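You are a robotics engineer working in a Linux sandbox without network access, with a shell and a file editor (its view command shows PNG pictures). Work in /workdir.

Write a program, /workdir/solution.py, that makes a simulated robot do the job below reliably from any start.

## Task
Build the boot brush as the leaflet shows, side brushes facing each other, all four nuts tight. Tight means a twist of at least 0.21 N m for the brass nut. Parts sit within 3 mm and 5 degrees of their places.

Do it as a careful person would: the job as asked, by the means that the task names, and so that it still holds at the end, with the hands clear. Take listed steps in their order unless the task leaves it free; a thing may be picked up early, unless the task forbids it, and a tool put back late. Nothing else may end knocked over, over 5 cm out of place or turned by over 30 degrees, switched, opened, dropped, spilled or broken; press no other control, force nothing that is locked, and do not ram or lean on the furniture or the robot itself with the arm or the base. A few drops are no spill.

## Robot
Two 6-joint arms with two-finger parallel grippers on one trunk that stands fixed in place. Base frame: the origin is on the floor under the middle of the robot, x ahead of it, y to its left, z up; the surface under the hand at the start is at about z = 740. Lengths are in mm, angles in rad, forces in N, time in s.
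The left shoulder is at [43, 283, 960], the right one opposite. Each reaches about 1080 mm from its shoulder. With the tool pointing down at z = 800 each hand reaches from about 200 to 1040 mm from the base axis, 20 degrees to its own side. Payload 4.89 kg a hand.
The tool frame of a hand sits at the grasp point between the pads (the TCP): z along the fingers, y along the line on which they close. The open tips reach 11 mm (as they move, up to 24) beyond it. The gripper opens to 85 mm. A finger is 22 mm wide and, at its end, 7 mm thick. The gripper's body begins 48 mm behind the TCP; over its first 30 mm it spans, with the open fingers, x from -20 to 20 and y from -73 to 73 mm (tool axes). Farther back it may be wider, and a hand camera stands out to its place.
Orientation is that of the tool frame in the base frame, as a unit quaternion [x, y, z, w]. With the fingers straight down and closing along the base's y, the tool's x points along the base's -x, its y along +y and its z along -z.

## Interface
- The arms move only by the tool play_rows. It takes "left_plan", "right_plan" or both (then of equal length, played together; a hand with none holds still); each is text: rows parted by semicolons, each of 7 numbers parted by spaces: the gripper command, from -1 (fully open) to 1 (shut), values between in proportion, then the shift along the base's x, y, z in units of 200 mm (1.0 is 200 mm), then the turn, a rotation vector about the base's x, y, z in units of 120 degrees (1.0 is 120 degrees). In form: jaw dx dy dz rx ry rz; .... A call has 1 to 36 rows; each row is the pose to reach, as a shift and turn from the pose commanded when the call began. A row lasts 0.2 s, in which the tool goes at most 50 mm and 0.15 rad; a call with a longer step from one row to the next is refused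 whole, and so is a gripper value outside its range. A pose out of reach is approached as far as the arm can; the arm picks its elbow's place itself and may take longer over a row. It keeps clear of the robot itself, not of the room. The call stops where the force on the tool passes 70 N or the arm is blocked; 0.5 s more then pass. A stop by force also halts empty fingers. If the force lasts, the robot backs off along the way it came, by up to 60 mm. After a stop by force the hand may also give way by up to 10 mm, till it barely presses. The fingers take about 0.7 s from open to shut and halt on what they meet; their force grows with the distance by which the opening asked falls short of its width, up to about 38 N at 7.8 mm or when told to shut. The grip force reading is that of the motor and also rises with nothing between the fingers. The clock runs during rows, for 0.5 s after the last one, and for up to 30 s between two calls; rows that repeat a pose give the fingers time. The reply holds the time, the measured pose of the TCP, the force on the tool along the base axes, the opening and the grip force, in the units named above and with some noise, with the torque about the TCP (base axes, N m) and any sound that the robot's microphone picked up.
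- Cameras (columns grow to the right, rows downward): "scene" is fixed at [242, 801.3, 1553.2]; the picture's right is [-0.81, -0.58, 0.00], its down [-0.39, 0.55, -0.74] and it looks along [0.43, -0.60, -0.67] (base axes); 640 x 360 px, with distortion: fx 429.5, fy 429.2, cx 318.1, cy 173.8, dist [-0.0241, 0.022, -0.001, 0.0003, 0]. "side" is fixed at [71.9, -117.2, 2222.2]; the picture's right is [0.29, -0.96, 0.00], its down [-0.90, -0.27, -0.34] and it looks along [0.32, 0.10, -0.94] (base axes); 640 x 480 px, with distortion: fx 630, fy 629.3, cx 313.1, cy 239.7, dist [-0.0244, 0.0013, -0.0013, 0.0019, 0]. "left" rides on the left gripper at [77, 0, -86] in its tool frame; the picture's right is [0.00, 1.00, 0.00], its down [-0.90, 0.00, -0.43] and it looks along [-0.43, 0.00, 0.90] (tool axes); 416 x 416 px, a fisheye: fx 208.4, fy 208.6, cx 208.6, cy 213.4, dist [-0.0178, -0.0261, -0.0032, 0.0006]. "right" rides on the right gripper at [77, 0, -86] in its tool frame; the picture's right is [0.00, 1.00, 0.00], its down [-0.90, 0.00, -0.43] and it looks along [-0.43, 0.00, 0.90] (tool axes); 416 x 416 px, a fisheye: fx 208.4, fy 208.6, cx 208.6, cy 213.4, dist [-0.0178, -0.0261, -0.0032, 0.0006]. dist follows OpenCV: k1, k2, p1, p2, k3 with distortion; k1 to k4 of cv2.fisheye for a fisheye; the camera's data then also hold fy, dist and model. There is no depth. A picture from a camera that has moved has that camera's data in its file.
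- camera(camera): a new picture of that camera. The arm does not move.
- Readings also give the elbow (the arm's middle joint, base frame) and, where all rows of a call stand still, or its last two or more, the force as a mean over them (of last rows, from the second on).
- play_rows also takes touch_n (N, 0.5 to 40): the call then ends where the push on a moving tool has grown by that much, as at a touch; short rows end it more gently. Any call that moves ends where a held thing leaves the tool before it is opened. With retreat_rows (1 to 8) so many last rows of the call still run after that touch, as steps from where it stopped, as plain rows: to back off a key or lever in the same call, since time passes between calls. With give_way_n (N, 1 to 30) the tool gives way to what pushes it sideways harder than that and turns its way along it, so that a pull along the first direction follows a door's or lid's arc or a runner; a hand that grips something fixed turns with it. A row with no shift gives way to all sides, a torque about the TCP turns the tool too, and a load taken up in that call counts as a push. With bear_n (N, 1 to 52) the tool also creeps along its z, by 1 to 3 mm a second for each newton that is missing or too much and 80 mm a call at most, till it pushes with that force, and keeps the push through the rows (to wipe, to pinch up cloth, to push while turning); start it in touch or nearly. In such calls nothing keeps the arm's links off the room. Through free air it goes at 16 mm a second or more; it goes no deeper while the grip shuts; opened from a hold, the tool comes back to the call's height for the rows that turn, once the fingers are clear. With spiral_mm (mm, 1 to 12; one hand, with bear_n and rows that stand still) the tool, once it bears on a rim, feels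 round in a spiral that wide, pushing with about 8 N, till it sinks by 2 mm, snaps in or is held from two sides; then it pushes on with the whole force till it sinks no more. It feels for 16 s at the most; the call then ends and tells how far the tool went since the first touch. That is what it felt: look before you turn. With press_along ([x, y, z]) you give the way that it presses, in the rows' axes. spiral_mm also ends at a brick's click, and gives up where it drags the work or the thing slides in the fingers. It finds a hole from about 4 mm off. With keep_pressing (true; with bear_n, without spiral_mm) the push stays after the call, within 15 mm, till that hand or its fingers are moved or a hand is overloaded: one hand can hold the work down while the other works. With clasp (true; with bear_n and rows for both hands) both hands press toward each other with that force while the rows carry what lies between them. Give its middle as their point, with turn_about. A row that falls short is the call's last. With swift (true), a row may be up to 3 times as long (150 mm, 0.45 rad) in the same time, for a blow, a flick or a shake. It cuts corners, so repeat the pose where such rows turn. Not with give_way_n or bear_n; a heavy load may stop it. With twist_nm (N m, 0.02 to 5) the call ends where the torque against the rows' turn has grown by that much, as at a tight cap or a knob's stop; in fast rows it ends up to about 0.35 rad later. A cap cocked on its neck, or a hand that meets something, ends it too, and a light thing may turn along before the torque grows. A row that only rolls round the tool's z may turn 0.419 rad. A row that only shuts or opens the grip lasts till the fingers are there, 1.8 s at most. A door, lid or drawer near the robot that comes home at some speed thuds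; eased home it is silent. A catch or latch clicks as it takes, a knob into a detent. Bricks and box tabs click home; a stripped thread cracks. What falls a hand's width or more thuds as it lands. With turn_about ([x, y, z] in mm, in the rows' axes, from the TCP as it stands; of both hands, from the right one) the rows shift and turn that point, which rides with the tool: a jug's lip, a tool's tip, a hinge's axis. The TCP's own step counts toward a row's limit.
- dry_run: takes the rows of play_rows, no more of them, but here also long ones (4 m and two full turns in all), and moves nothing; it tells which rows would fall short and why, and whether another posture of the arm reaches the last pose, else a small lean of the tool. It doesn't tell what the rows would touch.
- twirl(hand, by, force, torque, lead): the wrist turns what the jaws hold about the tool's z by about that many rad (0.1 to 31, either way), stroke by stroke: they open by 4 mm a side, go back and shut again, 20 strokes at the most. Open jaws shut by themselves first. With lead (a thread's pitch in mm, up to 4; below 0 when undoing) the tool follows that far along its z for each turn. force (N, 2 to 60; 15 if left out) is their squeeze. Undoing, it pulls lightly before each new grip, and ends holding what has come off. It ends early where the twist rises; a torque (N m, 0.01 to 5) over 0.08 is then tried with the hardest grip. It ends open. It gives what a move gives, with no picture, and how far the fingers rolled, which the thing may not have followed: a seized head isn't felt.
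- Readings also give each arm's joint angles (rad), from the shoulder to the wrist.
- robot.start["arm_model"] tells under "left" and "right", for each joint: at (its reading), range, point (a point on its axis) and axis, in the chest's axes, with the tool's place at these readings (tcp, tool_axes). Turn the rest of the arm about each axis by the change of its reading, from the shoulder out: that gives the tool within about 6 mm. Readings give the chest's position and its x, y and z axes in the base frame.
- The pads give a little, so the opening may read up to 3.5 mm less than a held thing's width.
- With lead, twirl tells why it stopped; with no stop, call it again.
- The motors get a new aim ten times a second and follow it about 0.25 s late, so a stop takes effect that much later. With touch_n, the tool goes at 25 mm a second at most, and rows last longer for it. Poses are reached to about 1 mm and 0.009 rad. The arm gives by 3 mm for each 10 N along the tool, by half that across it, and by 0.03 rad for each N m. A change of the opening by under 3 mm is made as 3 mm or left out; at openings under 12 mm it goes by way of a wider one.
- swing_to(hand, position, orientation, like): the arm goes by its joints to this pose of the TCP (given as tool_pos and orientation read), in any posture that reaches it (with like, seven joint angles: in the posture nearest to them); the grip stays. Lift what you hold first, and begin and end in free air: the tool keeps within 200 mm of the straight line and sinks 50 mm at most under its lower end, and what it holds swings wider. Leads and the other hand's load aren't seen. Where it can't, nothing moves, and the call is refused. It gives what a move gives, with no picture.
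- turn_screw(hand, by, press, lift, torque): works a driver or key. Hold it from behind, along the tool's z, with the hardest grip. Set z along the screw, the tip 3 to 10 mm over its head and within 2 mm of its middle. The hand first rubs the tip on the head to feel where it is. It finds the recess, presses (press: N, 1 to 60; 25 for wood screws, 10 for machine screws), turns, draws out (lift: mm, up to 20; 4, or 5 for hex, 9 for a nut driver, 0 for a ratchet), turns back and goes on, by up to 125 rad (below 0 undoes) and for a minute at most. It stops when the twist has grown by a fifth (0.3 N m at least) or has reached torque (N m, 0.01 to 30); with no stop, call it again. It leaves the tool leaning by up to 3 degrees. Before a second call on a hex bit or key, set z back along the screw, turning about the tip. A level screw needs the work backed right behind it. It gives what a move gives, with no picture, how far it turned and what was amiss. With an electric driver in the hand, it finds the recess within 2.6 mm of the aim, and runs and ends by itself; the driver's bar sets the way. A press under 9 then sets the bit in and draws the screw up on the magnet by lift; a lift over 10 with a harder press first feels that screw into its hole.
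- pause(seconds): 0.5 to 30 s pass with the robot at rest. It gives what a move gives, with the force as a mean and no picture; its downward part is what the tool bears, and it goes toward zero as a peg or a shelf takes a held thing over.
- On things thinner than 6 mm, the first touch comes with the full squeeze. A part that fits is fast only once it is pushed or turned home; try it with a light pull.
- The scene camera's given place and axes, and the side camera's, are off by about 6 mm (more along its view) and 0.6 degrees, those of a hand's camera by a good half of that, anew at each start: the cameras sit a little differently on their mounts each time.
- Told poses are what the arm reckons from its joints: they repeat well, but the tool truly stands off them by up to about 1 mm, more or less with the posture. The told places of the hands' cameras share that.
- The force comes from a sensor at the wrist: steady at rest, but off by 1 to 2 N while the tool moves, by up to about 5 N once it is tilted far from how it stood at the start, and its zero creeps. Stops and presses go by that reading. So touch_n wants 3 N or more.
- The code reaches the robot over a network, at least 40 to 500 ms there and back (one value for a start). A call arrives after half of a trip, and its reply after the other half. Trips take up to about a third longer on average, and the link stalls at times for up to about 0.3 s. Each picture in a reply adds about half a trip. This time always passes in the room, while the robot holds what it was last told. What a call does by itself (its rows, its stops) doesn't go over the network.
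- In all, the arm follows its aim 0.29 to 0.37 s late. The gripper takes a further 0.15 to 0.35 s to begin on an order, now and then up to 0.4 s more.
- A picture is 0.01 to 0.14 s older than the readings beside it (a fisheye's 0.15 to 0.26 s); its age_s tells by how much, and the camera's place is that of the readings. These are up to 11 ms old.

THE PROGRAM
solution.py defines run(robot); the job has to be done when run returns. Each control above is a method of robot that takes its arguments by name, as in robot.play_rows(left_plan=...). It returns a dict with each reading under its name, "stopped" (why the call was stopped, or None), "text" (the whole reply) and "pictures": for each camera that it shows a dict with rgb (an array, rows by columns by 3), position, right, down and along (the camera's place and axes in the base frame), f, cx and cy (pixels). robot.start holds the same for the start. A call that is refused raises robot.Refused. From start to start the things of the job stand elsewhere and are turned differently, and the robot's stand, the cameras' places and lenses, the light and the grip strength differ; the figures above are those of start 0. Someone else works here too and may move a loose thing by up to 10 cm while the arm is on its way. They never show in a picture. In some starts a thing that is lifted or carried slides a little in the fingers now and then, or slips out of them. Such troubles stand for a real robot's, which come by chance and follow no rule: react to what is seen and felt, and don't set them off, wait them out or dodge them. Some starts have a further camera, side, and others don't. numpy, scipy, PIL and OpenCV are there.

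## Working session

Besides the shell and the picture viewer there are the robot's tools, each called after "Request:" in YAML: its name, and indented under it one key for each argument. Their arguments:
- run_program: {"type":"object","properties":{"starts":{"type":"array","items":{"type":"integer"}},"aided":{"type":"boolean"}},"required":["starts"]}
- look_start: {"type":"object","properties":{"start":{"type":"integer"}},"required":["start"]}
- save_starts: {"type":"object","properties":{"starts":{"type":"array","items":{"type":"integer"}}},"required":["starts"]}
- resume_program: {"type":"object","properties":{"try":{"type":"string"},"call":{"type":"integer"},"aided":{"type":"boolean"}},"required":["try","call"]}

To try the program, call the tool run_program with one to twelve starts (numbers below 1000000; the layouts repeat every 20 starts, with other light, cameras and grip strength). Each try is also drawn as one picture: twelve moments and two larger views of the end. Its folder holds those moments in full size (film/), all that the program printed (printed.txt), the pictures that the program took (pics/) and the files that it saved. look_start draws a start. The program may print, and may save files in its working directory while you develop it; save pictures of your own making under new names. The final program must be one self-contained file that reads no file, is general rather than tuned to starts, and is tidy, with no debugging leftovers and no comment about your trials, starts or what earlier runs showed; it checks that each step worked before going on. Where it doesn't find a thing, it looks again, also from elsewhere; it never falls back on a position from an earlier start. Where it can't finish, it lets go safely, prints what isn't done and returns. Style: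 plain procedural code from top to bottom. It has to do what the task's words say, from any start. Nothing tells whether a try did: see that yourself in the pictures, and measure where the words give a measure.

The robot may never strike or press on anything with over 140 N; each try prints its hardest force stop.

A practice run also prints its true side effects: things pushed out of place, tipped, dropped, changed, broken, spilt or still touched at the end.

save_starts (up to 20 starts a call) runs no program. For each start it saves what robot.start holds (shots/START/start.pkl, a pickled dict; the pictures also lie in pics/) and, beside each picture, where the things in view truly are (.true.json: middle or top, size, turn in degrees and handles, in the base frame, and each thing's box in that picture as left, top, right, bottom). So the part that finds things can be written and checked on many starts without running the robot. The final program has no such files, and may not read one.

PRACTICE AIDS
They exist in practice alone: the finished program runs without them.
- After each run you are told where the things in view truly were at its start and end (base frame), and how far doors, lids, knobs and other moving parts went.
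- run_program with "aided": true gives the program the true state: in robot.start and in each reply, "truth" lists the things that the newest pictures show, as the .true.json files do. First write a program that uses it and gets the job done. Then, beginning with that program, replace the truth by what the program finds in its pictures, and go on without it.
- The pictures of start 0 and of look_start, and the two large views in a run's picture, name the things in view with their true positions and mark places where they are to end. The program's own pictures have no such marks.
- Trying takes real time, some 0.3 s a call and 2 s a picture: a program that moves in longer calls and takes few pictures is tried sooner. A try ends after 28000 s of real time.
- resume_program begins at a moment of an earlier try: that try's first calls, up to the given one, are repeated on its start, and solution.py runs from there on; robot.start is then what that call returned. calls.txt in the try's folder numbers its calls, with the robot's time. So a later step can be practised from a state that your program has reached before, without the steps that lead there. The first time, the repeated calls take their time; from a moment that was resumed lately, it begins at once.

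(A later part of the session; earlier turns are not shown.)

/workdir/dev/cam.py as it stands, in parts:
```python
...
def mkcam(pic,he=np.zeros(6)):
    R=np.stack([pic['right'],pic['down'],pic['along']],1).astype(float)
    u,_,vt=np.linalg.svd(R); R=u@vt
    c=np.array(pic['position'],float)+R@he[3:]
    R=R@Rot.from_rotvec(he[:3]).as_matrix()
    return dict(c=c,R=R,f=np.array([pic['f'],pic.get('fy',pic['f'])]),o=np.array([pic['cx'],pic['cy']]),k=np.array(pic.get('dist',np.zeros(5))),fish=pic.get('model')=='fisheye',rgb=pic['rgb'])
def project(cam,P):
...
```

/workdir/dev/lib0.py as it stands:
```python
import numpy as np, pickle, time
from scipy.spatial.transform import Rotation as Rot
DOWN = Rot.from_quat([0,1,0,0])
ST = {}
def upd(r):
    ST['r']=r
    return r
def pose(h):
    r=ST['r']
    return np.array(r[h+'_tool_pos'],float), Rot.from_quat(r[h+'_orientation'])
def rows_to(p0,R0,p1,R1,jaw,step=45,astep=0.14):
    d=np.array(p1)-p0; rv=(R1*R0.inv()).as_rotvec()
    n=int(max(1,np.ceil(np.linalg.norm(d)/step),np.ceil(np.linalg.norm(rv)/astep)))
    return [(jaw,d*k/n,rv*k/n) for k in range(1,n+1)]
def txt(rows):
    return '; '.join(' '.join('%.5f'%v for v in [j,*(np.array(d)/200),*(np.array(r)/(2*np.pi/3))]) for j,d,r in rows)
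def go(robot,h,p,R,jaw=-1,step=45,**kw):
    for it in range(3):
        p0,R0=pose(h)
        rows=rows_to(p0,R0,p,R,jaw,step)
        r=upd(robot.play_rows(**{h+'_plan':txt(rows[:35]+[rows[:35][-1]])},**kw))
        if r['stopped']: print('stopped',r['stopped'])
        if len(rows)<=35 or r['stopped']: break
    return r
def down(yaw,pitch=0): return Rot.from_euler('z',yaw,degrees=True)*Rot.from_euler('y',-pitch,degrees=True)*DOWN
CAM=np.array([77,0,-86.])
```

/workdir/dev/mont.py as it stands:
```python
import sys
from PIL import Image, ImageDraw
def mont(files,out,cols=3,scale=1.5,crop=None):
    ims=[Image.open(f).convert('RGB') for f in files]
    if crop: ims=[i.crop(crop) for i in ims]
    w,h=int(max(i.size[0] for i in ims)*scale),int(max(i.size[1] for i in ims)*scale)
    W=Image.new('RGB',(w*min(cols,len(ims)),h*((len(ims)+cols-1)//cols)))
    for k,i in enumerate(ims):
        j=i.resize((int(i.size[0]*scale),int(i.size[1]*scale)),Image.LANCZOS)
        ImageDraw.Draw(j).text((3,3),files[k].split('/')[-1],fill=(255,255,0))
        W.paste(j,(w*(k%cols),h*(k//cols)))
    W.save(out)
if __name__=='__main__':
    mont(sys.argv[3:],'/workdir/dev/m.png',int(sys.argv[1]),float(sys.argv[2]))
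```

```bash
cd /workdir; python3 dev/mont.py 6 0.78 $(for s in 1 2 3 5 8 10 11 14 15 18 20 41 62 83 104 125 146 167 188 209 230 251 272 293; do echo shots/$s/pics/000_left.png; done); python3 -c "
import pickle,glob
for f in sorted(glob.glob('shots/*/start.pkl'),key=lambda f:int(f.split('/')[1])):
    d=pickle.load(open(f,'rb')); p=d['pictures']['left']; q=d['pictures']['right']
    print(f.split('/')[1],list(d['pictures']),p['f'],p['cx'],p['cy'],p['dist'],p['rgb'].shape,q['f'],p['position']-d['left_tool_pos'])
" | awk 'NR%4==1'; pip list 2>/dev/null | head -40
```

```text
0 ['scene', 'right', 'left', 'side'] 208.4 208.6 213.4 [-0.0178 -0.0261 -0.0032  0.0006] (416, 416, 3) 208.4 [-76.7   1.   86.1]
4 ['scene', 'right', 'left', 'side'] 208.4 208.6 213.4 [-0.0178 -0.0261 -0.0032  0.0006] (416, 416, 3) 208.4 [-77.9  -0.1  86.3]
8 ['scene', 'right', 'left', 'side'] 208.4 208.6 213.4 [-0.0178 -0.0261 -0.0032  0.0006] (416, 416, 3) 208.4 [-77.6   0.   86.2]
12 ['scene', 'right', 'left', 'side'] 208.4 208.6 213.4 [-0.0178 -0.0261 -0.0032  0.0006] (416, 416, 3) 208.4 [-76.    0.6  86.3]
16 ['scene', 'right', 'left', 'side'] 208.4 208.6 213.4 [-0.0178 -0.0261 -0.0032  0.0006] (416, 416, 3) 208.4 [-77.1   0.6  86.2]
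20 ['scene', 'right', 'left', 'side'] 208.4 208.6 213.4 [-0.0178 -0.0261 -0.0032  0.0006] (416, 416, 3) 208.4 [-75.6  -0.6  86.2]
104 ['scene', 'right', 'left', 'side'] 208.4 208.6 213.4 [-0.0178 -0.0261 -0.0032  0.0006] (416, 416, 3) 208.4 [-77.5  -0.4  86.1]
188 ['scene', 'right', 'left', 'side'] 208.4 208.6 213.4 [-0.0178 -0.0261 -0.0032  0.0006] (416, 416, 3) 208.4 [-76.2  -0.1  86.2]
272 ['scene', 'right', 'left', 'side'] 208.4 208.6 213.4 [-0.0178 -0.0261 -0.0032  0.0006] (416, 416, 3) 208.4 [-76.9  -1.   86.3]
356 ['scene', 'right', 'left', 'side'] 208.4 208.6 213.4 [-0.0178 -0.0261 -0.0032  0.0006] (416, 416, 3) 208.4 [-77.8   0.2  85.4]
```

View /workdir/dev/m.png

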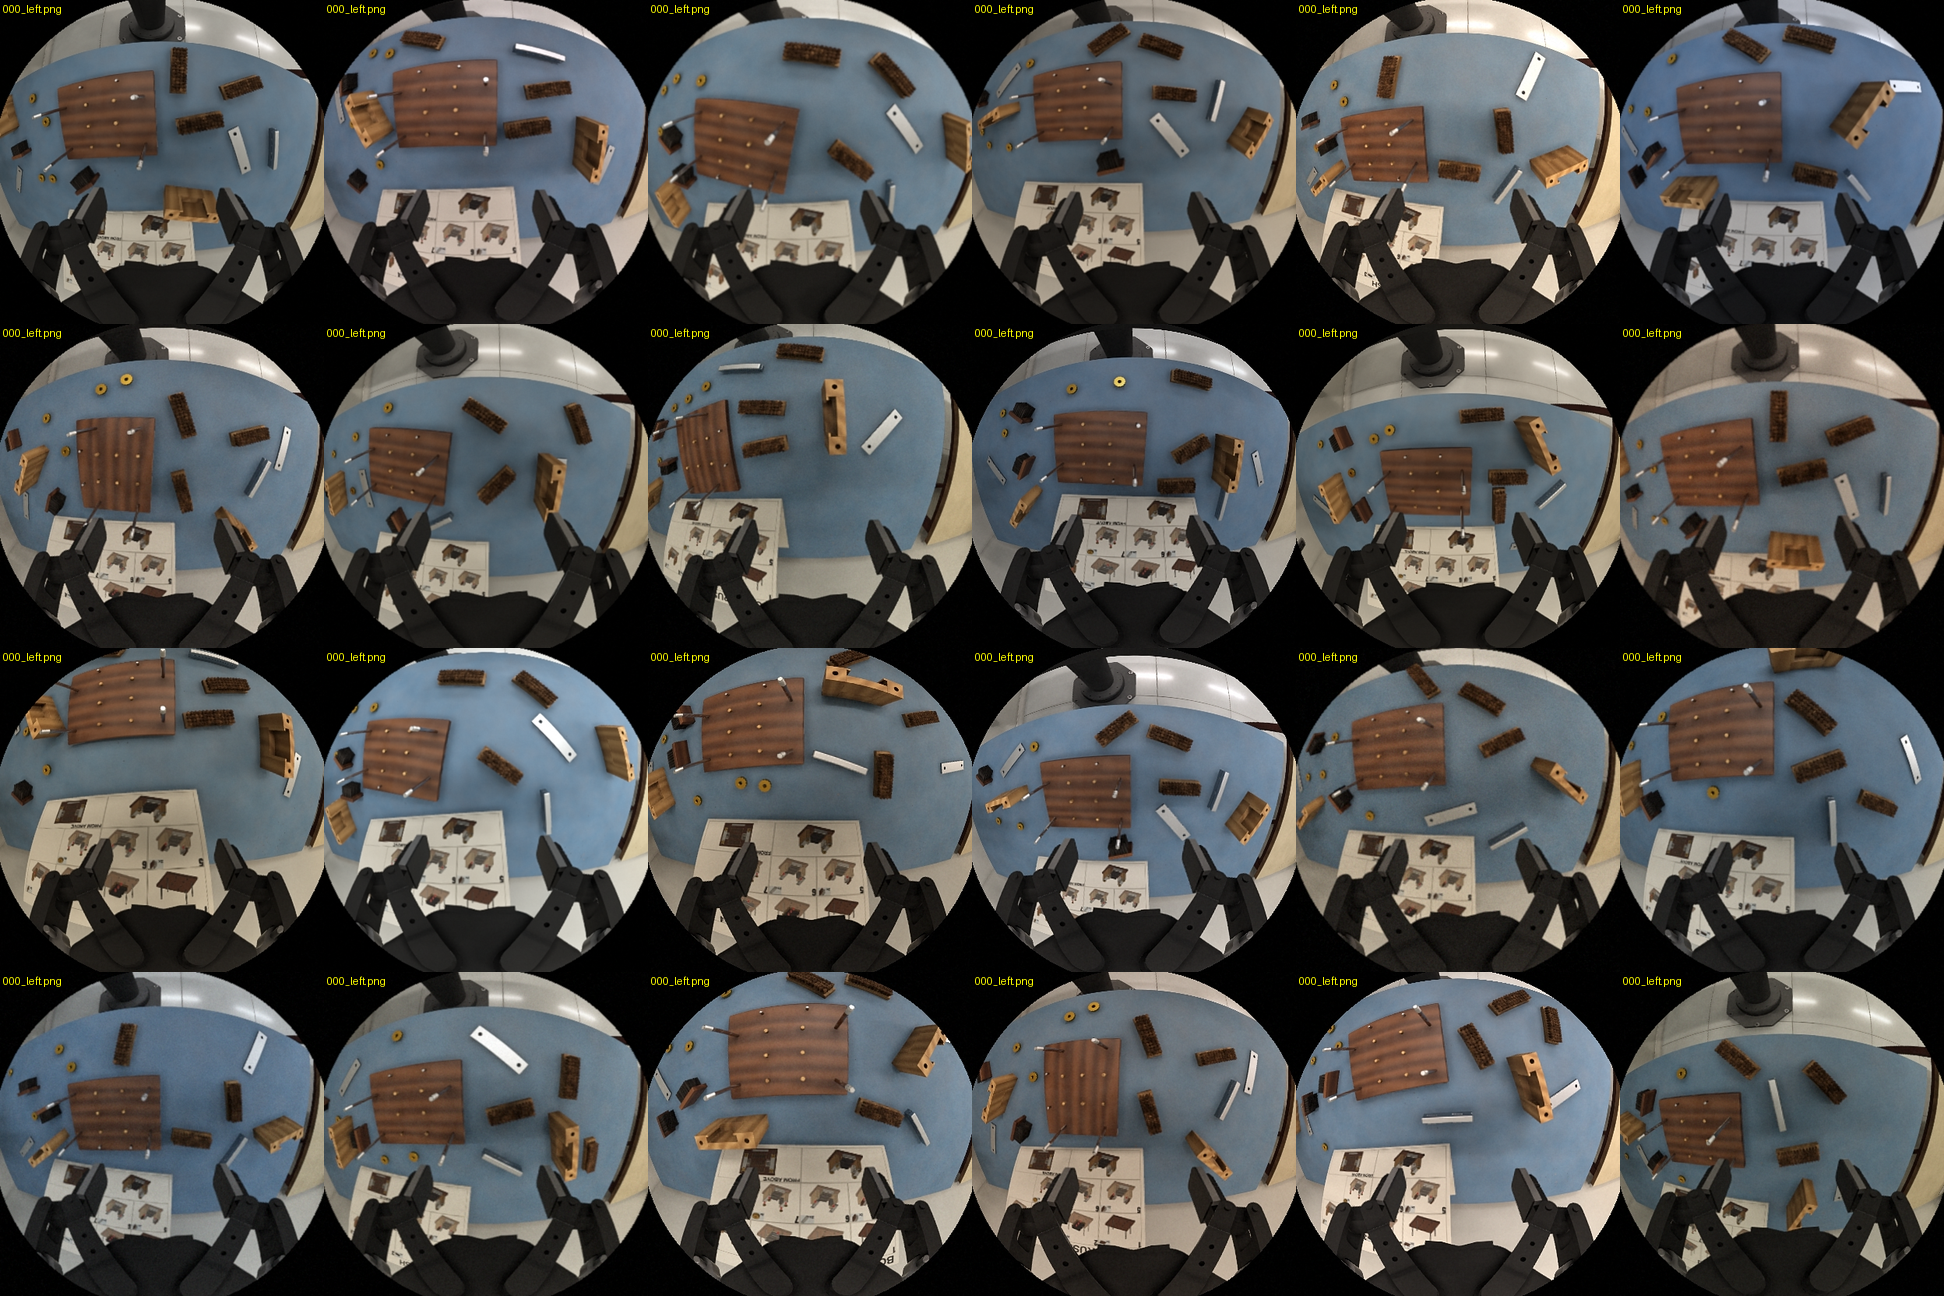

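```bash
cd /workdir; cat > dev/meas.py <<'E'
import sys,pickle; sys.path.insert(0,'/workdir/dev')
from cam import *
from scipy.optimize import least_squares
from scipy.ndimage import gaussian_filter1d
def chans(rgb,gamma=2.2):
    L=(rgb.astype(np.float32)/255)**gamma
    m=(rgb[...,2].astype(int)-rgb[...,0]>20)
    t=np.median(L[m],0)
    return dict(red=L[...,0]/t[0],warm=L[...,0]/t[0]-L[...,2]/t[2],lum=(L/t).mean(-1))
def seg(a,b,out,n=None,trim=2.0,step=3):
    a,b=np.array(a,float),np.array(b,float); l=np.linalg.norm(b-a)
    s=np.linspace(trim/l,1-trim/l,n)[:,None]
    return a+(b-a)*s,np.tile((b-a)/l,(n,1)),np.tile(np.array(out,float),(n,1))
def circ(c,r,n=12,sgn=1):
    a=np.arange(n)*2*np.pi/n; o=np.stack([np.cos(a),np.sin(a),0*a],1)
    return np.array(c)+r*o,np.stack([-np.sin(a),np.cos(a),0*a],1),o*sgn
def rect(x0,x1,y0,y1,z,nx,ny,trim=3):
    return [seg((x0,y0,z),(x1,y0,z),(0,-1,0),nx,trim),seg((x0,y1,z),(x1,y1,z),(0,1,0),nx,trim),seg((x0,y0,z),(x0,y1,z),(-1,0,0),ny,trim),seg((x1,y0,z),(x1,y1,z),(1,0,0),ny,trim)]
def find(cam,img,P,T,O,R):
    p=project(cam,P); t=project(cam,P+T*0.1)-p; t/=np.linalg.norm(t,axis=1,keepdims=True)
    n=np.stack([t[:,1],-t[:,0]],1); n*=np.sign(((project(cam,P+O*0.1)-p)*n).sum(1))[:,None]
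    s=np.arange(-R-2,R+2.01,0.25)
    uv=(p[:,None]+n[:,None]*s[None,:,None]).astype(np.float32)
    prof=cv2.remap(img,uv[...,0],uv[...,1],cv2.INTER_CUBIC)
    g=-gaussian_filter1d(prof,2.5,axis=1,order=1)[:,7:-7]; s=s[7:-7]
    k=np.clip(g.argmax(1),1,len(s)-2); i=np.arange(len(k))
    a,b,c=g[i,k-1],g[i,k],g[i,k+1]
    off=s[k]+0.25*np.clip((a-c)/(2*(a-2*b+c)-1e-9),-1,1)
    ok=(b>=a)&(b>=c)&(b>0.012)
    fing=(p[:,1]>243)&(abs(p[:,0]-208)>68)|(p[:,1]>320)|(np.hypot(*(p-208).T)>200)
    return p+n*off[:,None],n,ok&~fing
def fit(pics,model,x0,he,free_he=False,Rs=(5,3,2,1.5,1.5),names=None,draw=None,gamma=2.2):
    CH=[chans(p['rgb'],gamma) for p in pics]
    x=np.r_[x0,he]; n0=len(x0)
    for R in Rs:
        obs=[]
        for v,(p,ch) in enumerate(zip(pics,CH)):
            cam=mkcam(p,x[n0:])
            o=[find(cam,ch[c],*e,R) for c,e in model(x[:n0],v)]
            obs.append([np.concatenate(z) for z in zip(*o)])
        def res(y):
            h=y[n0:] if free_he else he; r=[]
            for v,(p,(q,n,ok)) in enumerate(zip(pics,obs)):
                P=np.concatenate([e[0] for c,e in model(y[:n0],v)])
                r.append((((project(mkcam(p,h),P)-q)*n).sum(1))[ok])
            return np.r_[np.concatenate(r),(y[n0:]-he)*[10,10,10,.03,.03,.03],(y[:n0]-x0)*0.01]
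        s=least_squares(res,x,loss='cauchy',f_scale=0.15*R); x=s.x
    print('median res',np.median(abs(s.fun)).round(3),len(s.fun),'he',x[n0:].round(4))
    if names: print('  '.join(f'{a}={b:.2f}' for a,b in zip(names,x)))
    if draw:
        ims=[]
        for v,p in enumerate(pics):
            im=cv2.resize(p['rgb'],None,fx=3,fy=3,interpolation=cv2.INTER_CUBIC)
            P=np.concatenate([e[0] for c,e in model(x[:n0],v)])
            for u in project(mkcam(p,x[n0:]),P): cv2.circle(im,tuple(np.round((u*3+1)*8).astype(int)),8,(0,255,0),-1,cv2.LINE_AA,3)
            ims.append(im[draw[1]*3:draw[3]*3,draw[0]*3:draw[2]*3])
        while len(ims)%3: ims.append(ims[0]*0)
        cv2.imwrite('/workdir/dev/m.png',np.vstack([np.hstack(ims[i:i+3]) for i in range(0,len(ims),3)])[...,::-1])
    return x[:n0],x[n0:]
def place(es,x,y,yaw,z=740):
    R=Rot.from_euler('z',yaw,degrees=True).as_matrix()
    return [(c,(e[0]@R.T+[x,y,z],e[1]@R.T,e[2]@R.T)) for c,e in es]
if __name__=='__main__':
    L=pickle.load(open('/workdir/runs/004_start17/log.pkl','rb'))
    names='x y yaw hx hy zb px py0 pd pz pr nx ny nz nr sx sy0 sy1 sz sr'.split()
    def base(q,v):
        x,y,yaw,hx,hy,zb,px,py0,pd,pz,pr,nx,ny,nz,nr,sx,sy0,sy1,sz,sr=q
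        es=[('warm',e) for e in rect(-hx,hx,-hy,hy,zb,30,24,6)]
        for s in (-1,1):
            es+=[('red',circ((s*px,py0+k*pd,pz),pr)) for k in (-1,0,1)]
            es+=[('lum',circ((s*nx,ny,nz),nr)),('lum',circ((s*sx,sy0,sz),sr)),('lum',circ((s*sx,sy1,sz),sr))]
        return place(es,x,y,yaw)
    x0=[528,-50,-90,125,100,20,35,13,52,33,3.5,45,-84,38,3,99,-42,68,154,4]
    for g in (2.2,1.0):
        x,he=fit([l[2] for l in L[:10]],base,x0,np.array([0.0003,0.0025,-0.0025,-0.5,2.06,3.1]),True,names=names,draw=(48,30,368,310),gamma=g)
E
python3 dev/meas.py
```

```text
median res 0.297 2295 he [-1.7000e-03 -1.8000e-03  8.0000e-03  2.9690e-01  1.8511e+00 -9.8390e-01]
x=528.27  y=-49.75  yaw=-90.78  hx=124.94  hy=99.97  zb=21.43  px=35.44  py0=12.96  pd=52.74  pz=33.13  pr=3.24  nx=45.67  ny=-85.40  nz=37.44  nr=2.05  sx=101.33  sy0=-42.34  sy1=69.18  sz=154.59  sr=2.89
median res 0.215 2350 he [-3.0000e-03 -2.0000e-04  3.6000e-03  4.9900e-02  1.3442e+00  2.3935e+00]
x=527.65  y=-49.74  yaw=-90.52  hx=123.94  hy=98.90  zb=21.65  px=34.92  py0=13.41  pd=51.84  pz=33.89  pr=3.61  nx=44.94  ny=-83.44  nz=38.18  nr=2.41  sx=99.77  sy0=-41.10  sy1=68.69  sz=153.60  sr=2.96
```

```bash
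cd /workdir; cat > dev/meas2.py <<'E'
from meas import *
L=pickle.load(open('/workdir/runs/004_start17/log.pkl','rb'))
def base(q,v):
    x,y,yaw,hx,hy,zb,px,py0,pd,pz,pr,nx,ny,nz,nr,sx,sy0,sy1,sz,sr=q
    es=[('warm',e) for e in rect(-hx,hx,-hy,hy,zb,30,24,6)]
    for s in (-1,1):
        es+=[('red',circ((s*px,py0+k*pd,pz),pr)) for k in (-1,0,1)]
        es+=[('lum',circ((s*nx,ny,nz),nr)),('lum',circ((s*sx,sy0,sz),sr)),('lum',circ((s*sx,sy1,sz),sr))]
    return place(es,x,y,yaw)
x0=np.array([527.65,-49.74,-90.5,124,99,21.6,35,13.4,52,33.9,3.6,45,-83.5,38,2.4,100,-41.3,68.7,153.6,3])
he=np.array([-.003,0,.0036,0.05,1.3,2.4])
for v in range(10):
    print(v,L[v][3],L[v][4],L[v][2]['age_s'],end=' ')
    R=Rot.from_quat(L[v][4]); print(R.inv().apply(L[v][2]['position']-L[v][3]).round(2),end=' ')
    x,h=fit([L[v][2]],lambda q,v:base(np.r_[q,x0[3:]],v),x0[:3],he,False,gamma=1.0); print(x.round(2))
E
cd dev; python3 meas2.py
```

```text
0 [526.6, -51.3, 941.6] [0.966, 0.259, 0.018, -0.005] 0.17 [ 76.28  -1.05 -86.31] median res 0.26 252 he [-0.003   0.      0.0036  0.05    1.3     2.4   ]
[527.75 -49.77 -90.44]
1 [528.4, -51.6, 941.1] [0.707, 0.707, 0.015, -0.016] 0.19 [ 77.35  -0.52 -86.19] median res 0.242 251 he [-0.003   0.      0.0036  0.05    1.3     2.4   ]
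[527.73 -49.64 -90.52]
2 [528.8, -51.7, 941.0] [0.383, 0.924, 0.008, -0.02] 0.177 [ 77.33  -0.51 -86.45] median res 0.198 235 he [-0.003   0.      0.0036  0.05    1.3     2.4   ]
[527.73 -49.96 -90.55]
3 [528.7, -51.6, 941.1] [0.002, 1.0, 0.002, -0.022] 0.188 [ 77.57   0.45 -86.17] median res 0.179 233 he [-0.003   0.      0.0036  0.05    1.3     2.4   ]
[527.64 -49.51 -90.47]
4 [528.9, -50.3, 942.3] [-0.384, 0.923, -0.01, -0.02] 0.186 [ 77.17   0.8  -86.15] median res 0.176 232 he [-0.003   0.      0.0036  0.05    1.3     2.4   ]
[527.67 -49.81 -90.46]
5 [528.4, -49.9, 940.8] [-0.706, 0.708, -0.012, -0.015] 0.174 [ 76.26   1.06 -86.55] median res 0.186 252 he [-0.003   0.      0.0036  0.05    1.3     2.4   ]
[527.6  -49.61 -90.5 ]
6 [527.7, -48.6, 940.7] [0.946, -0.325, 0.019, 0.007] 0.184 [ 76.07   0.11 -85.99] median res 0.237 254 he [-0.003   0.      0.0036  0.05    1.3     2.4   ]
[527.77 -49.96 -90.6 ]
7 [528.2, -154.4, 959.2] [-0.679, 0.679, 0.2, 0.196] 0.18 [ 76.47   0.95 -85.98] median res 0.195 245 he [-0.003   0.      0.0036  0.05    1.3     2.4   ]
[527.73 -49.6  -90.55]
8 [425.1, -51.6, 959.6] [0.0, 0.96, -0.004, 0.281] 0.187 [ 77.49   0.51 -86.31] median res 0.205 222 he [-0.003   0.      0.0036  0.05    1.3     2.4   ]
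[527.26 -49.53 -90.5 ]
9 [527.6, 53.0, 958.9] [0.68, 0.677, -0.197, 0.2] 0.17 [ 77.02  -0.56 -86.32] median res 0.216 235 he [-0.003   0.      0.0036  0.05    1.3     2.4   ]
[527.57 -49.75 -90.51]
```

```bash
cd /workdir/dev; cat > meas3.py <<'E'
from meas import *
L=pickle.load(open('/workdir/runs/004_start17/log.pkl','rb'))
for l in L[::2]:
    R=Rot.from_quat(l[4]); print(l[1],l[3],(l[2]['position']-l[3]-R.apply([77,0,-86])).round(1))
he=np.array([-.003,0,.0036,0.05,1.3,2.4])
def cheek(q,v):
    x,y,yaw,hx,hy,z,hs,hr,xb,xl,ys,yl=q
    es=[seg((hx,-hy,z),(hx,hy,z),(1,0,0),30),seg((xb,-ys,z),(xb,ys,z),(-1,0,0),16,4)]
    for s in (-1,1):
        es+=[seg((-hx,s*hy,z),(hx,s*hy,z),(0,s,0),8),seg((-hx,s*hy,z),(-hx,s*yl,z),(-1,0,0),10),circ((0,s*hs,z),hr,12,-1),
             seg((xb,s*ys,z),(xl,s*ys,z),(0,-s,0),5),seg((xl,s*ys,z),(xl,s*yl,z),(1,0,0),3,1.5),seg((xl,s*yl,z),(-hx,s*yl,z),(0,-s,0),2,1.5)]
    return place([('red',e) for e in es],x,y,yaw)
fit([l[2] for l in L[10:17]],cheek,[549,206,4.5,16,70,105,55,5,2,-12,37,31],he,names='x y yaw hx hy z hs hr xb xl ys yl'.split(),gamma=1,Rs=(3,2,1.5,1.5))
def heel(q,v):
    x,y,yaw,hx,hy,z=q
    return place([('red',e) for e in rect(-hx,hx,-hy,hy,z,30,4)],x,y,yaw)
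fit([l[2] for l in L[22:26]],heel,[704,271,-89,60,8,34],he,names='x y yaw hx hy z'.split(),gamma=1)
def rail(q,v):
    x,y,yaw,hx,hy,z,hs,hr=q
    return place([('red',e) for e in rect(-hx,hx,-hy,hy,z,8,30)+[circ((0,s*hs,z),hr,12,-1) for s in (-1,1)]],x,y,yaw)
print([(t['centre'],t['yaw']) for l in L[26:29] for t in l[5] if 'rail' in t['name'] and t['centre'][1]>0])
fit([l[2] for l in L[26:29]],rail,[437,295,-77,16,70,8,55,5],he,names='x y yaw hx hy z hs hr'.split(),gamma=1)
def nut(q,v):
    x,y,z,r,hr=q
    return place([('red',e) for e in [circ((0,0,z),r,32),circ((0,0,z),hr,12,-1)]],x,y,0)
x,her=fit([l[2] for l in L[35:39]],nut,[342,-273,14,14.6,4.5],np.zeros(6),True,names='x y z r hr'.split(),gamma=1,Rs=(8,5,3,2,2))
def side(q,v):
    x,y,yaw,t,hy,z=q
    return place([('warm',e) for e in rect(22-t,22,-hy,hy,z,3,20)],x,y,yaw)
fit([l[2] for l in L[29:35]],side,[686,-138,-80,12,36,59],her,True,names='x y yaw t hy z'.split(),gamma=1,Rs=(6,4,3,2,2),draw=(108,80,308,280))
E
python3 meas3.py
```

```text
left [526.6, -51.3, 941.6] [-1.2  0.5  0.3]
left [528.8, -51.7, 941.0] [-0.6 -0.1  0.5]
left [528.9, -50.3, 942.3] [-0.7  0.4  0.2]
left [527.7, -48.6, 940.7] [-0.8  0.5 -0. ]
left [425.1, -51.6, 959.6] [-0.6  0.5 -0. ]
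left [548.9, 167.0, 899.0] [-0.6  0.5  0.3]
left [549.3, 242.3, 898.8] [-0.6  0.8  0.2]
left [548.8, 170.5, 910.8] [-0.5  0.5  0.5]
left [548.9, 239.4, 911.7] [-0.9  0.3  0. ]
left [528.0, 481.5, 822.5] [-0.7  0.2  0.2]
left [489.0, 466.7, 833.7] [-0.4  0.6  0.3]
left [703.7, 230.5, 817.6] [-0.5  0.2 -0.2]
left [703.8, 309.3, 817.7] [-0.8  0.7  0.2]
left [436.8, 292.5, 809.9] [-0.6 -0.2  0.3]
left [436.7, 367.3, 810.3] [-0.5  0.1  0.2]
right [724.0, -138.3, 852.4] [ 0.6 -0.3  0.4]
right [653.1, -119.3, 852.8] [ 0.2 -0.3  0. ]
right [686.2, -139.4, 862.7] [ 0.5 -0.8  0.2]
right [382.5, -273.3, 796.7] [ 0.3 -0.6  0. ]
right [342.4, -268.9, 812.9] [ 0.2 -0.4  0.2]
median res 0.164 895 he [-0.003   0.      0.0036  0.05    1.3     2.4   ]
x=547.93  y=205.87  yaw=4.66  hx=15.92  hy=69.84  z=104.28  hs=54.90  hr=4.57  xb=0.96  xl=-11.86  ys=36.44  yl=29.88
median res 0.26 275 he [-0.003   0.      0.0036  0.05    1.3     2.4   ]
x=704.31  y=271.15  yaw=-89.40  hx=58.85  hy=7.30  z=31.63
[([503.0, 344.0, 744.0], -74.0), ([506.0, 346.0, 744.0], -74.0), ([506.0, 346.0, 744.0], -74.0)]
median res 0.0 15 he [-0.003   0.      0.0036  0.05    1.3     2.4   ]
x=437.45  y=295.10  yaw=-77.11  hx=16.00  hy=70.46  z=8.17  hs=55.00  hr=5.00
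median res 0.274 187 he [ 1.7000e-02 -2.2000e-03  3.2000e-03  3.9048e+00  1.9661e+00 -1.5933e+00]
x=342.19  y=-273.16  z=14.36  r=13.72  hr=4.48
median res 0.201 277 he [ 1.3000e-03  4.0000e-04 -2.9000e-03  3.3855e+00 -2.8400e-02 -5.4262e+00]
x=686.39  y=-138.57  yaw=-80.28  t=11.40  hy=35.66  z=58.35
```

```bash
cd /workdir; cat > dev/x3.py <<'E'
def err(h,p,R):
    p0,R0=pose(h)
    return (p-p0).round(2),((R*R0.inv()).as_rotvec()*1000).round(1)
def run(robot):
    import os
    print(os.getcwd(), os.path.exists('/workdir/dev/cam.py'))
    upd(robot.start)
    h='left'
    for p,yaw in (([528,50,980],90),([450,350,960],-30),([700,200,940],140)):
        p=np.array(p,float); R=down(yaw)
        go(robot,h,p,R); print('moved',*err(h,p,R))
        for k in range(2):
            upd(robot.pause(seconds=0.5)); print('  pause',*err(h,p,R))
        for k in range(3):
            go(robot,h,p,R); print('  corr',*err(h,p,R))
            upd(robot.pause(seconds=0.5)); print('  pause',*err(h,p,R))
        for d in ([0.3,0,0],[0.3,0,0],[-0.3,0,0],[0,0.3,0],[0,-0.3,0],[0,0,-30],[0,0,-30],[0,0,60]):
            p0,R0=pose(h)
            n=4
            upd(robot.play_rows(left_plan=txt([(-1,np.array(d)*min(1,(k+1)/2),np.zeros(3)) for k in range(n)])))
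            print('  step',d,*[-x for x in err(h,p0,R0)])
    for j in (-0.5,0,0.25,0.5,0.8,1,0.5,0,-1):
        r=upd(robot.play_rows(left_plan=txt([(j,np.zeros(3),np.zeros(3))])))
        print(j,r['time_s'],r['left_finger_gap'],r['left_finger_force'])
        if j in(0,0.25,1): robot.camera(camera='left')
    print(r.keys()); print(r['text'])
    r=robot.dry_run(left_plan='-1 0 -4 0 0 0 0'); print(r)
    r=robot.dry_run(left_plan='-1 0 -1 0 0 0 0'); print(r)
    r=robot.dry_run(left_plan='-1 0 0 0 0 0 1'); print(r)
E
cat dev/lib0.py dev/x3.py > solution.py
```

```text
(no output)
```

Request:
run_program:
  starts: [17]

```text
start 17: the program ran to its end; ended at 92 s after 67 calls; force stops 0; side effects: none; picture: runs/006_start17/film.png
truly, at the start (base frame, mm): boot brush base middle [528.0, -51.0, 817.0], turned -90.0 degrees; sole brush middle [373.0, -181.0, 760.0], turned -102.0 degrees; sole brush middle [432.0, 158.0, 760.0], turned -88.0 degrees; sole brush middle [489.0, 482.0, 760.0], turned -173.0 degrees; heel bar middle [704.0, 270.0, 757.0], turned -89.0 degrees; wooden cheek middle [571.0, -376.0, 792.0], turned -102.0 degrees; side brush middle [699.0, -323.0, 769.0], turned 173.0 degrees; top rail middle [460.0, -480.0, 744.0], turned -100.0 degrees; wooden cheek middle [549.0, 205.0, 792.0], turned 5.0 degrees; side brush middle [686.0, -138.0, 769.0], turned -80.0 degrees; top rail middle [437.0, 294.0, 744.0], turned -77.0 degrees; brass nut middle [342.0, -273.0, 747.0], turned 85.0 degrees; brass nut middle [558.0, -224.0, 747.0], turned -124.0 degrees; brass nut middle [619.0, -281.0, 747.0], turned -37.0 degrees; brass nut middle [696.0, 17.0, 747.0], turned 124.0 degrees; boot brush leaflet middle [845.0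, -5.0, 873.0], turned -91.0 degrees
truly, at the end (base frame, mm): boot brush base middle [528.0, -51.0, 817.0], turned -90.0 degrees; sole brush middle [373.0, -181.0, 760.0], turned -102.0 degrees; sole brush middle [432.0, 158.0, 760.0], turned -88.0 degrees; sole brush middle [489.0, 482.0, 760.0], turned -173.0 degrees; heel bar middle [704.0, 270.0, 757.0], turned -89.0 degrees; wooden cheek middle [571.0, -376.0, 792.0], turned -102.0 degrees; side brush middle [699.0, -323.0, 769.0], turned 173.0 degrees; top rail middle [460.0, -480.0, 744.0], turned -100.0 degrees; wooden cheek middle [549.0, 205.0, 792.0], turned 5.0 degrees; side brush middle [686.0, -138.0, 769.0], turned -80.0 degrees; top rail middle [437.0, 294.0, 744.0], turned -77.0 degrees; brass nut middle [342.0, -273.0, 747.0], turned 85.0 degrees; brass nut middle [558.0, -224.0, 747.0], turned -124.0 degrees; brass nut middle [619.0, -281.0, 747.0], turned -37.0 degrees; brass nut middle [696.0, 17.0, 747.0], turned 124.0 degrees; boot brush leaflet middle [845.0, -5.0, 873.0], turned -91.0 degrees
 -30] [ -0.2   0.1 -29.6] [-0. -0. -0.]
  step [0, 0, -30] [  0.3  -0.  -30. ] [-0. -0. -0.]
  step [0, 0, 60] [-0.1  0.1 59.9] [-0. -0. -0.]
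-0.5 79.2 64.4 0.1
0 80.6 42.3 0.0
0.25 82.1 32.5 0.0
0.5 83.6 21.2 0.1
0.8 85.0 8.3 0.1
1 86.4 0.0 20.2
0.5 88.1 20.7 0.0
0 89.7 42.8 0.1
-1 92.1 85.2 0.0
dict_keys(['stopped', 'text', 'time_s', 'left_tool_pos', 'left_orientation', 'left_wrist_force', 'left_mean force', 'left_torque', 'left_finger_gap', 'left_finger_force', 'left_joint angles', 'left_elbow', 'right_tool_pos', 'right_orientation', 'right_wrist_force', 'right_mean force', 'right_torque', 'right_finger_gap', 'right_finger_force', 'right_joint angles', 'right_elbow', "left joints allow a turn about the tool's z of", 'chest position', 'chest axes', 'pictures'])
time_s: 92.1
left_tool_pos: [700.4, 199.5, 940.0]
left_orientation: [0.941, -0.338, -0.001, -0.001]
left_wrist_force: [0.3, 0.2, -0.6]
left_mean force: [0.19, 0.02, -0.56]
left_torque: [-0.02, 0.04, 0.0]
left_finger_gap: 85.2
left_finger_force: 0.0
left_joint angles: [0.134, 0.499, 0.0, 1.468, 1.965, 1.574, 2.587]
left_elbow: [260.1, 385.9, 1333.0]
right_tool_pos: [667.8, -383.0, 1046.9]
right_orientation: [0.0, 1.0, -0.001, 0.0]
right_wrist_force: [-0.5, -0.6, 0.0]
right_mean force: [-0.44, -0.67, -0.04]
right_torque: [0.11, -0.07, 0.0]
right_finger_gap: 85.2
right_finger_force: 0.1
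right_joint angles: [-0.161, 0.264, 0.0, 1.518, 1.782, 1.573, -0.161]
right_elbow: [169.9, -431.0, 1370.0]
left joints allow a turn about the tool's z of: [5.585, -0.349]
chest position: [-0.0, -0.1, 960.1]
chest axes: [[1.0, 0.0, 0.0], [0.0, 1.0, 0.0], [0.0, 0.0, 1.0]]
{'stopped': None, 'text': 'left hand would fall short: row 1 (row 1: joint 6 at its end (1 is at the shoulder); short by 396.0 mm and 0.017 rad; no clear posture reaches the last pose from here)', 'left hand would fall short': 'row 1 (row 1: joint 6 at its end (1 is at the shoulder); short by 396.0 mm and 0.017 rad; no clear posture reaches the last pose from here)', 'pictures': {}}
{'stopped': None, 'text': 'every row is in reach', 'every row is in reach': '', 'pictures': {}}
{'stopped': None, 'text': 'left hand would fall short: row 1 (row 1: joint 6 at its end (1 is at the shoulder); short by 2.0 mm and 1.623 rad; another posture of the arm reaches the last pose)', 'left hand would fall short': 'row 1 (row 1: joint 6 at its end (1 is at the shoulder); short by 2.0 mm and 1.623 rad; another posture of the arm reaches the last pose)', 'pictures': {}}
```

```bash
cd /workdir; head -52 runs/006_start17/printed.txt; python3 dev/mont.py 2 2 $(ls runs/006_start17/pics/*left.png | tail -4)
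```

```text
/workdir/runs/006_start17 True
moved [-0.2 -0.1  0.5] [-2.8  0.   2.8]
  pause [-0.3 -0.2  0.4] [-2.8  0.   2.8]
  pause [-0.3 -0.2  0.4] [-2.8  0.   2.8]
  corr [0.3 0.  0.3] [ 4.2  1.4 -2.8]
  pause [0.3 0.  0.3] [ 1.4  1.4 -2.8]
  corr [ 0.4  0.1 -0.7] [ 1.4  1.4 -2.8]
  pause [ 0.4  0.1 -0.7] [ 1.4  1.4 -2.8]
  corr [0.2 0.  0. ] [1.4 1.4 5.7]
  pause [0.2 0.  0. ] [1.4 1.4 5.7]
  step [0.3, 0, 0] [-0. -0. -0.] [-0. -0. -0.]
  step [0.3, 0, 0] [ 1.1  0.7 -0. ] [-0. -0. -0.]
  step [-0.3, 0, 0] [-0. -0. -0.] [-0. -0. -0.]
  step [0, 0.3, 0] [-0. -0. -0.] [-0. -0. -0.]
  step [0, -0.3, 0] [-0. -0. -0.] [-0. -0. -0.]
  step [0, 0, -30] [ -0.7  -0.6 -30.1] [-0. -0. -0.]
  step [0, 0, -30] [  0.2  -0.1 -29.9] [-0. -0. -0.]
  step [0, 0, 60] [-0.  -0.  60.2] [-0. -0. -0.]
moved [ 0.1 -0.2  0.5] [ 1.   3.9 -1.6]
  pause [0.1 0.  0.4] [ 1.   3.9 -1.6]
  pause [0.1 0.  0.4] [ 1.   3.9 -1.6]
  corr [0.  0.  0.3] [-8.2  0.1 -1.6]
  pause [0.  0.1 0.4] [-8.2  0.1 -1.6]
  corr [-0.2  0.2 -0.8] [ 2.8 -4.9 -1.6]
  pause [-0.1  0.2 -0.8] [ 2.8 -4.9 -1.6]
  corr [0.  0.2 0.5] [-0.9  4.4 -1.6]
  pause [0.  0.2 0.4] [-0.9  4.4 -1.6]
  step [0.3, 0, 0] [-0. -0. -0.] [-0. -0. -0.]
  step [0.3, 0, 0] [ 1.   0.5 -0.1] [-0. -0. -0.]
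  step [-0.3, 0, 0] [-0.  -0.   0.1] [-0. -0. -0.]
  step [0, 0.3, 0] [-0.1 -0.  -0. ] [-0. -0. -0.]
  step [0, -0.3, 0] [ 0.1 -0.  -0. ] [-0. -0. -0.]
  step [0, 0, -30] [ -0.7  -0.3 -29.5] [-0. -0. -0.]
  step [0, 0, -30] [  0.3  -0.  -30.2] [-0. -0. -0.]
  step [0, 0, 60] [-0.3  0.4 60.2] [-0. -0. -0.]
moved [-0.3  0.5  0.7] [-5.1 -2.4  6.1]
  pause [-0.3  0.3  0.6] [-3.2 -3.1  8.6]
  pause [-0.3  0.3  0.6] [-3.2 -3.1  8.6]
  corr [ 0.1 -0.4 -0.7] [ 2.6  1.2 -0.2]
  pause [ 0.2 -0.4 -0.6] [ 2.6  1.2 -0.2]
  corr [-0.1 -0.5  0.5] [ 2.6  1.2 -0.2]
  pause [ 0.  -0.5  0.5] [ 2.6  1.2 -0.2]
  corr [-0.4  0.7  0.3] [-2.6 -1.2 -8.5]
  pause [-0.4  0.6  0.2] [-2.6 -1.2 -8.5]
  step [0.3, 0, 0] [-0.  -0.  -0.1] [-0. -0. -0.]
  step [0.3, 0, 0] [-0.  -0.1 -0. ] [-0. -0. -0.]
  step [-0.3, 0, 0] [-0. -0. -0.] [-0. -0. -0.]
  step [0, 0.3, 0] [-0.   0.1 -0. ] [-0. -0. -0.]
  step [0, -0.3, 0] [-0.  -0.1 -0. ] [-0. -0. -0.]
  step [0, 0, -30] [ -0.2   0.1 -29.6] [-0. -0. -0.]
  step [0, 0, -30] [  0.3  -0.  -30. ] [-0. -0. -0.]
  step [0, 0, 60] [-0.1  0.1 59.9] [-0. -0. -0.]
```

View /workdir/dev/m.png

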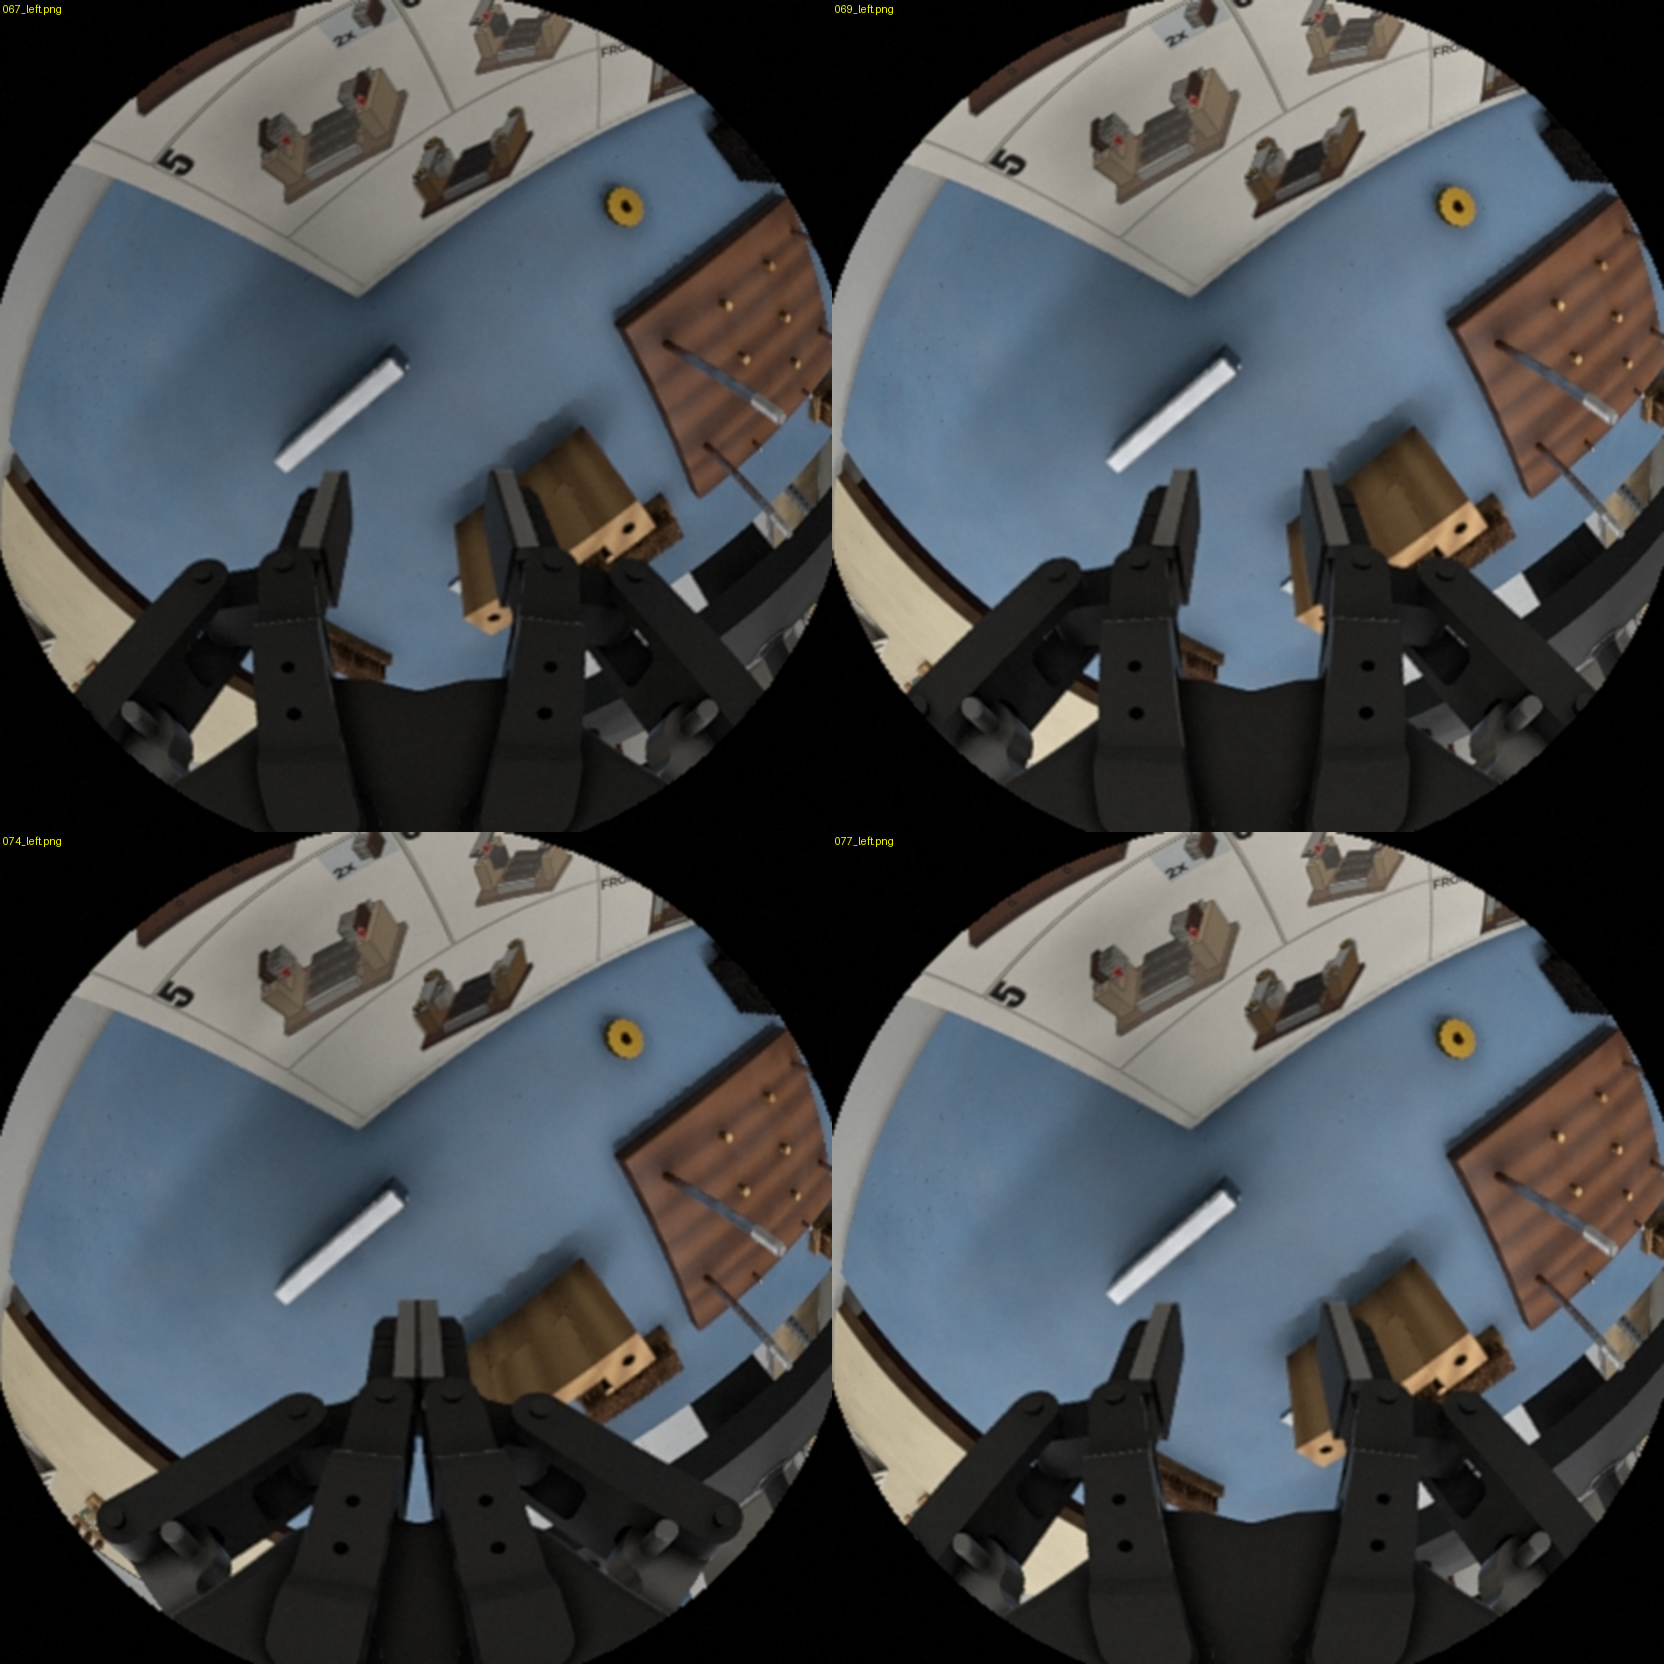

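```bash
cd /workdir; cat > dev/x4.py <<'E'
def run(robot):
    np.set_printoptions(suppress=True,linewidth=200)
    upd(robot.start)
    h='left'
    p,R=pose(h)
    C=[p,R]
    def mv(d,rv=(0,0,0),n=1,hold=1,tag='',**kw):
        d=np.array(d,float); rv=np.array(rv,float)
        r=upd(robot.play_rows(left_plan=txt([(-1,d*min(1,(k+1)/n),rv*min(1,(k+1)/n)) for k in range(n+hold)]),**kw))
        C[0]=C[0]+d; C[1]=Rot.from_rotvec(rv)*C[1]
        p0,R0=pose(h)
        print(tag,d.round(2),(rv*1000).round(1),'e',(p0-C[0]).round(1),((R0*C[1].inv()).as_rotvec()*1000).round(0),r['time_s'])
    rng=np.random.default_rng(0)
    mv([0,0,-50],n=2)
    for k in range(8): mv(rng.normal(0,5,3),tag='A')
    for k in range(8): mv([0,0,-3],tag='B')
    for k in range(12): mv([0.2,0,0],tag='C')
    for k in range(10): mv([0,0,0],[0,0,0.002],tag='D')
    for k in range(8): mv([0,0,0],[0,0,0.02*(-1)**k],tag='D2')
    for k in range(6): mv([0,0,10*(-1)**k],n=4,tag='E',touch_n=5)
    for k in range(6): mv([0,0,6*(-1)**k],n=12,hold=3,tag='F')
    for k in range(4): mv([0,0,0],hold=3,tag='G')
    for k in range(4): mv([0,0,6*(-1)**k],n=3,hold=3,tag='H',give_way_n=3)
E
cat dev/lib0.py dev/x4.py > solution.py
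```

```text
(no output)
```

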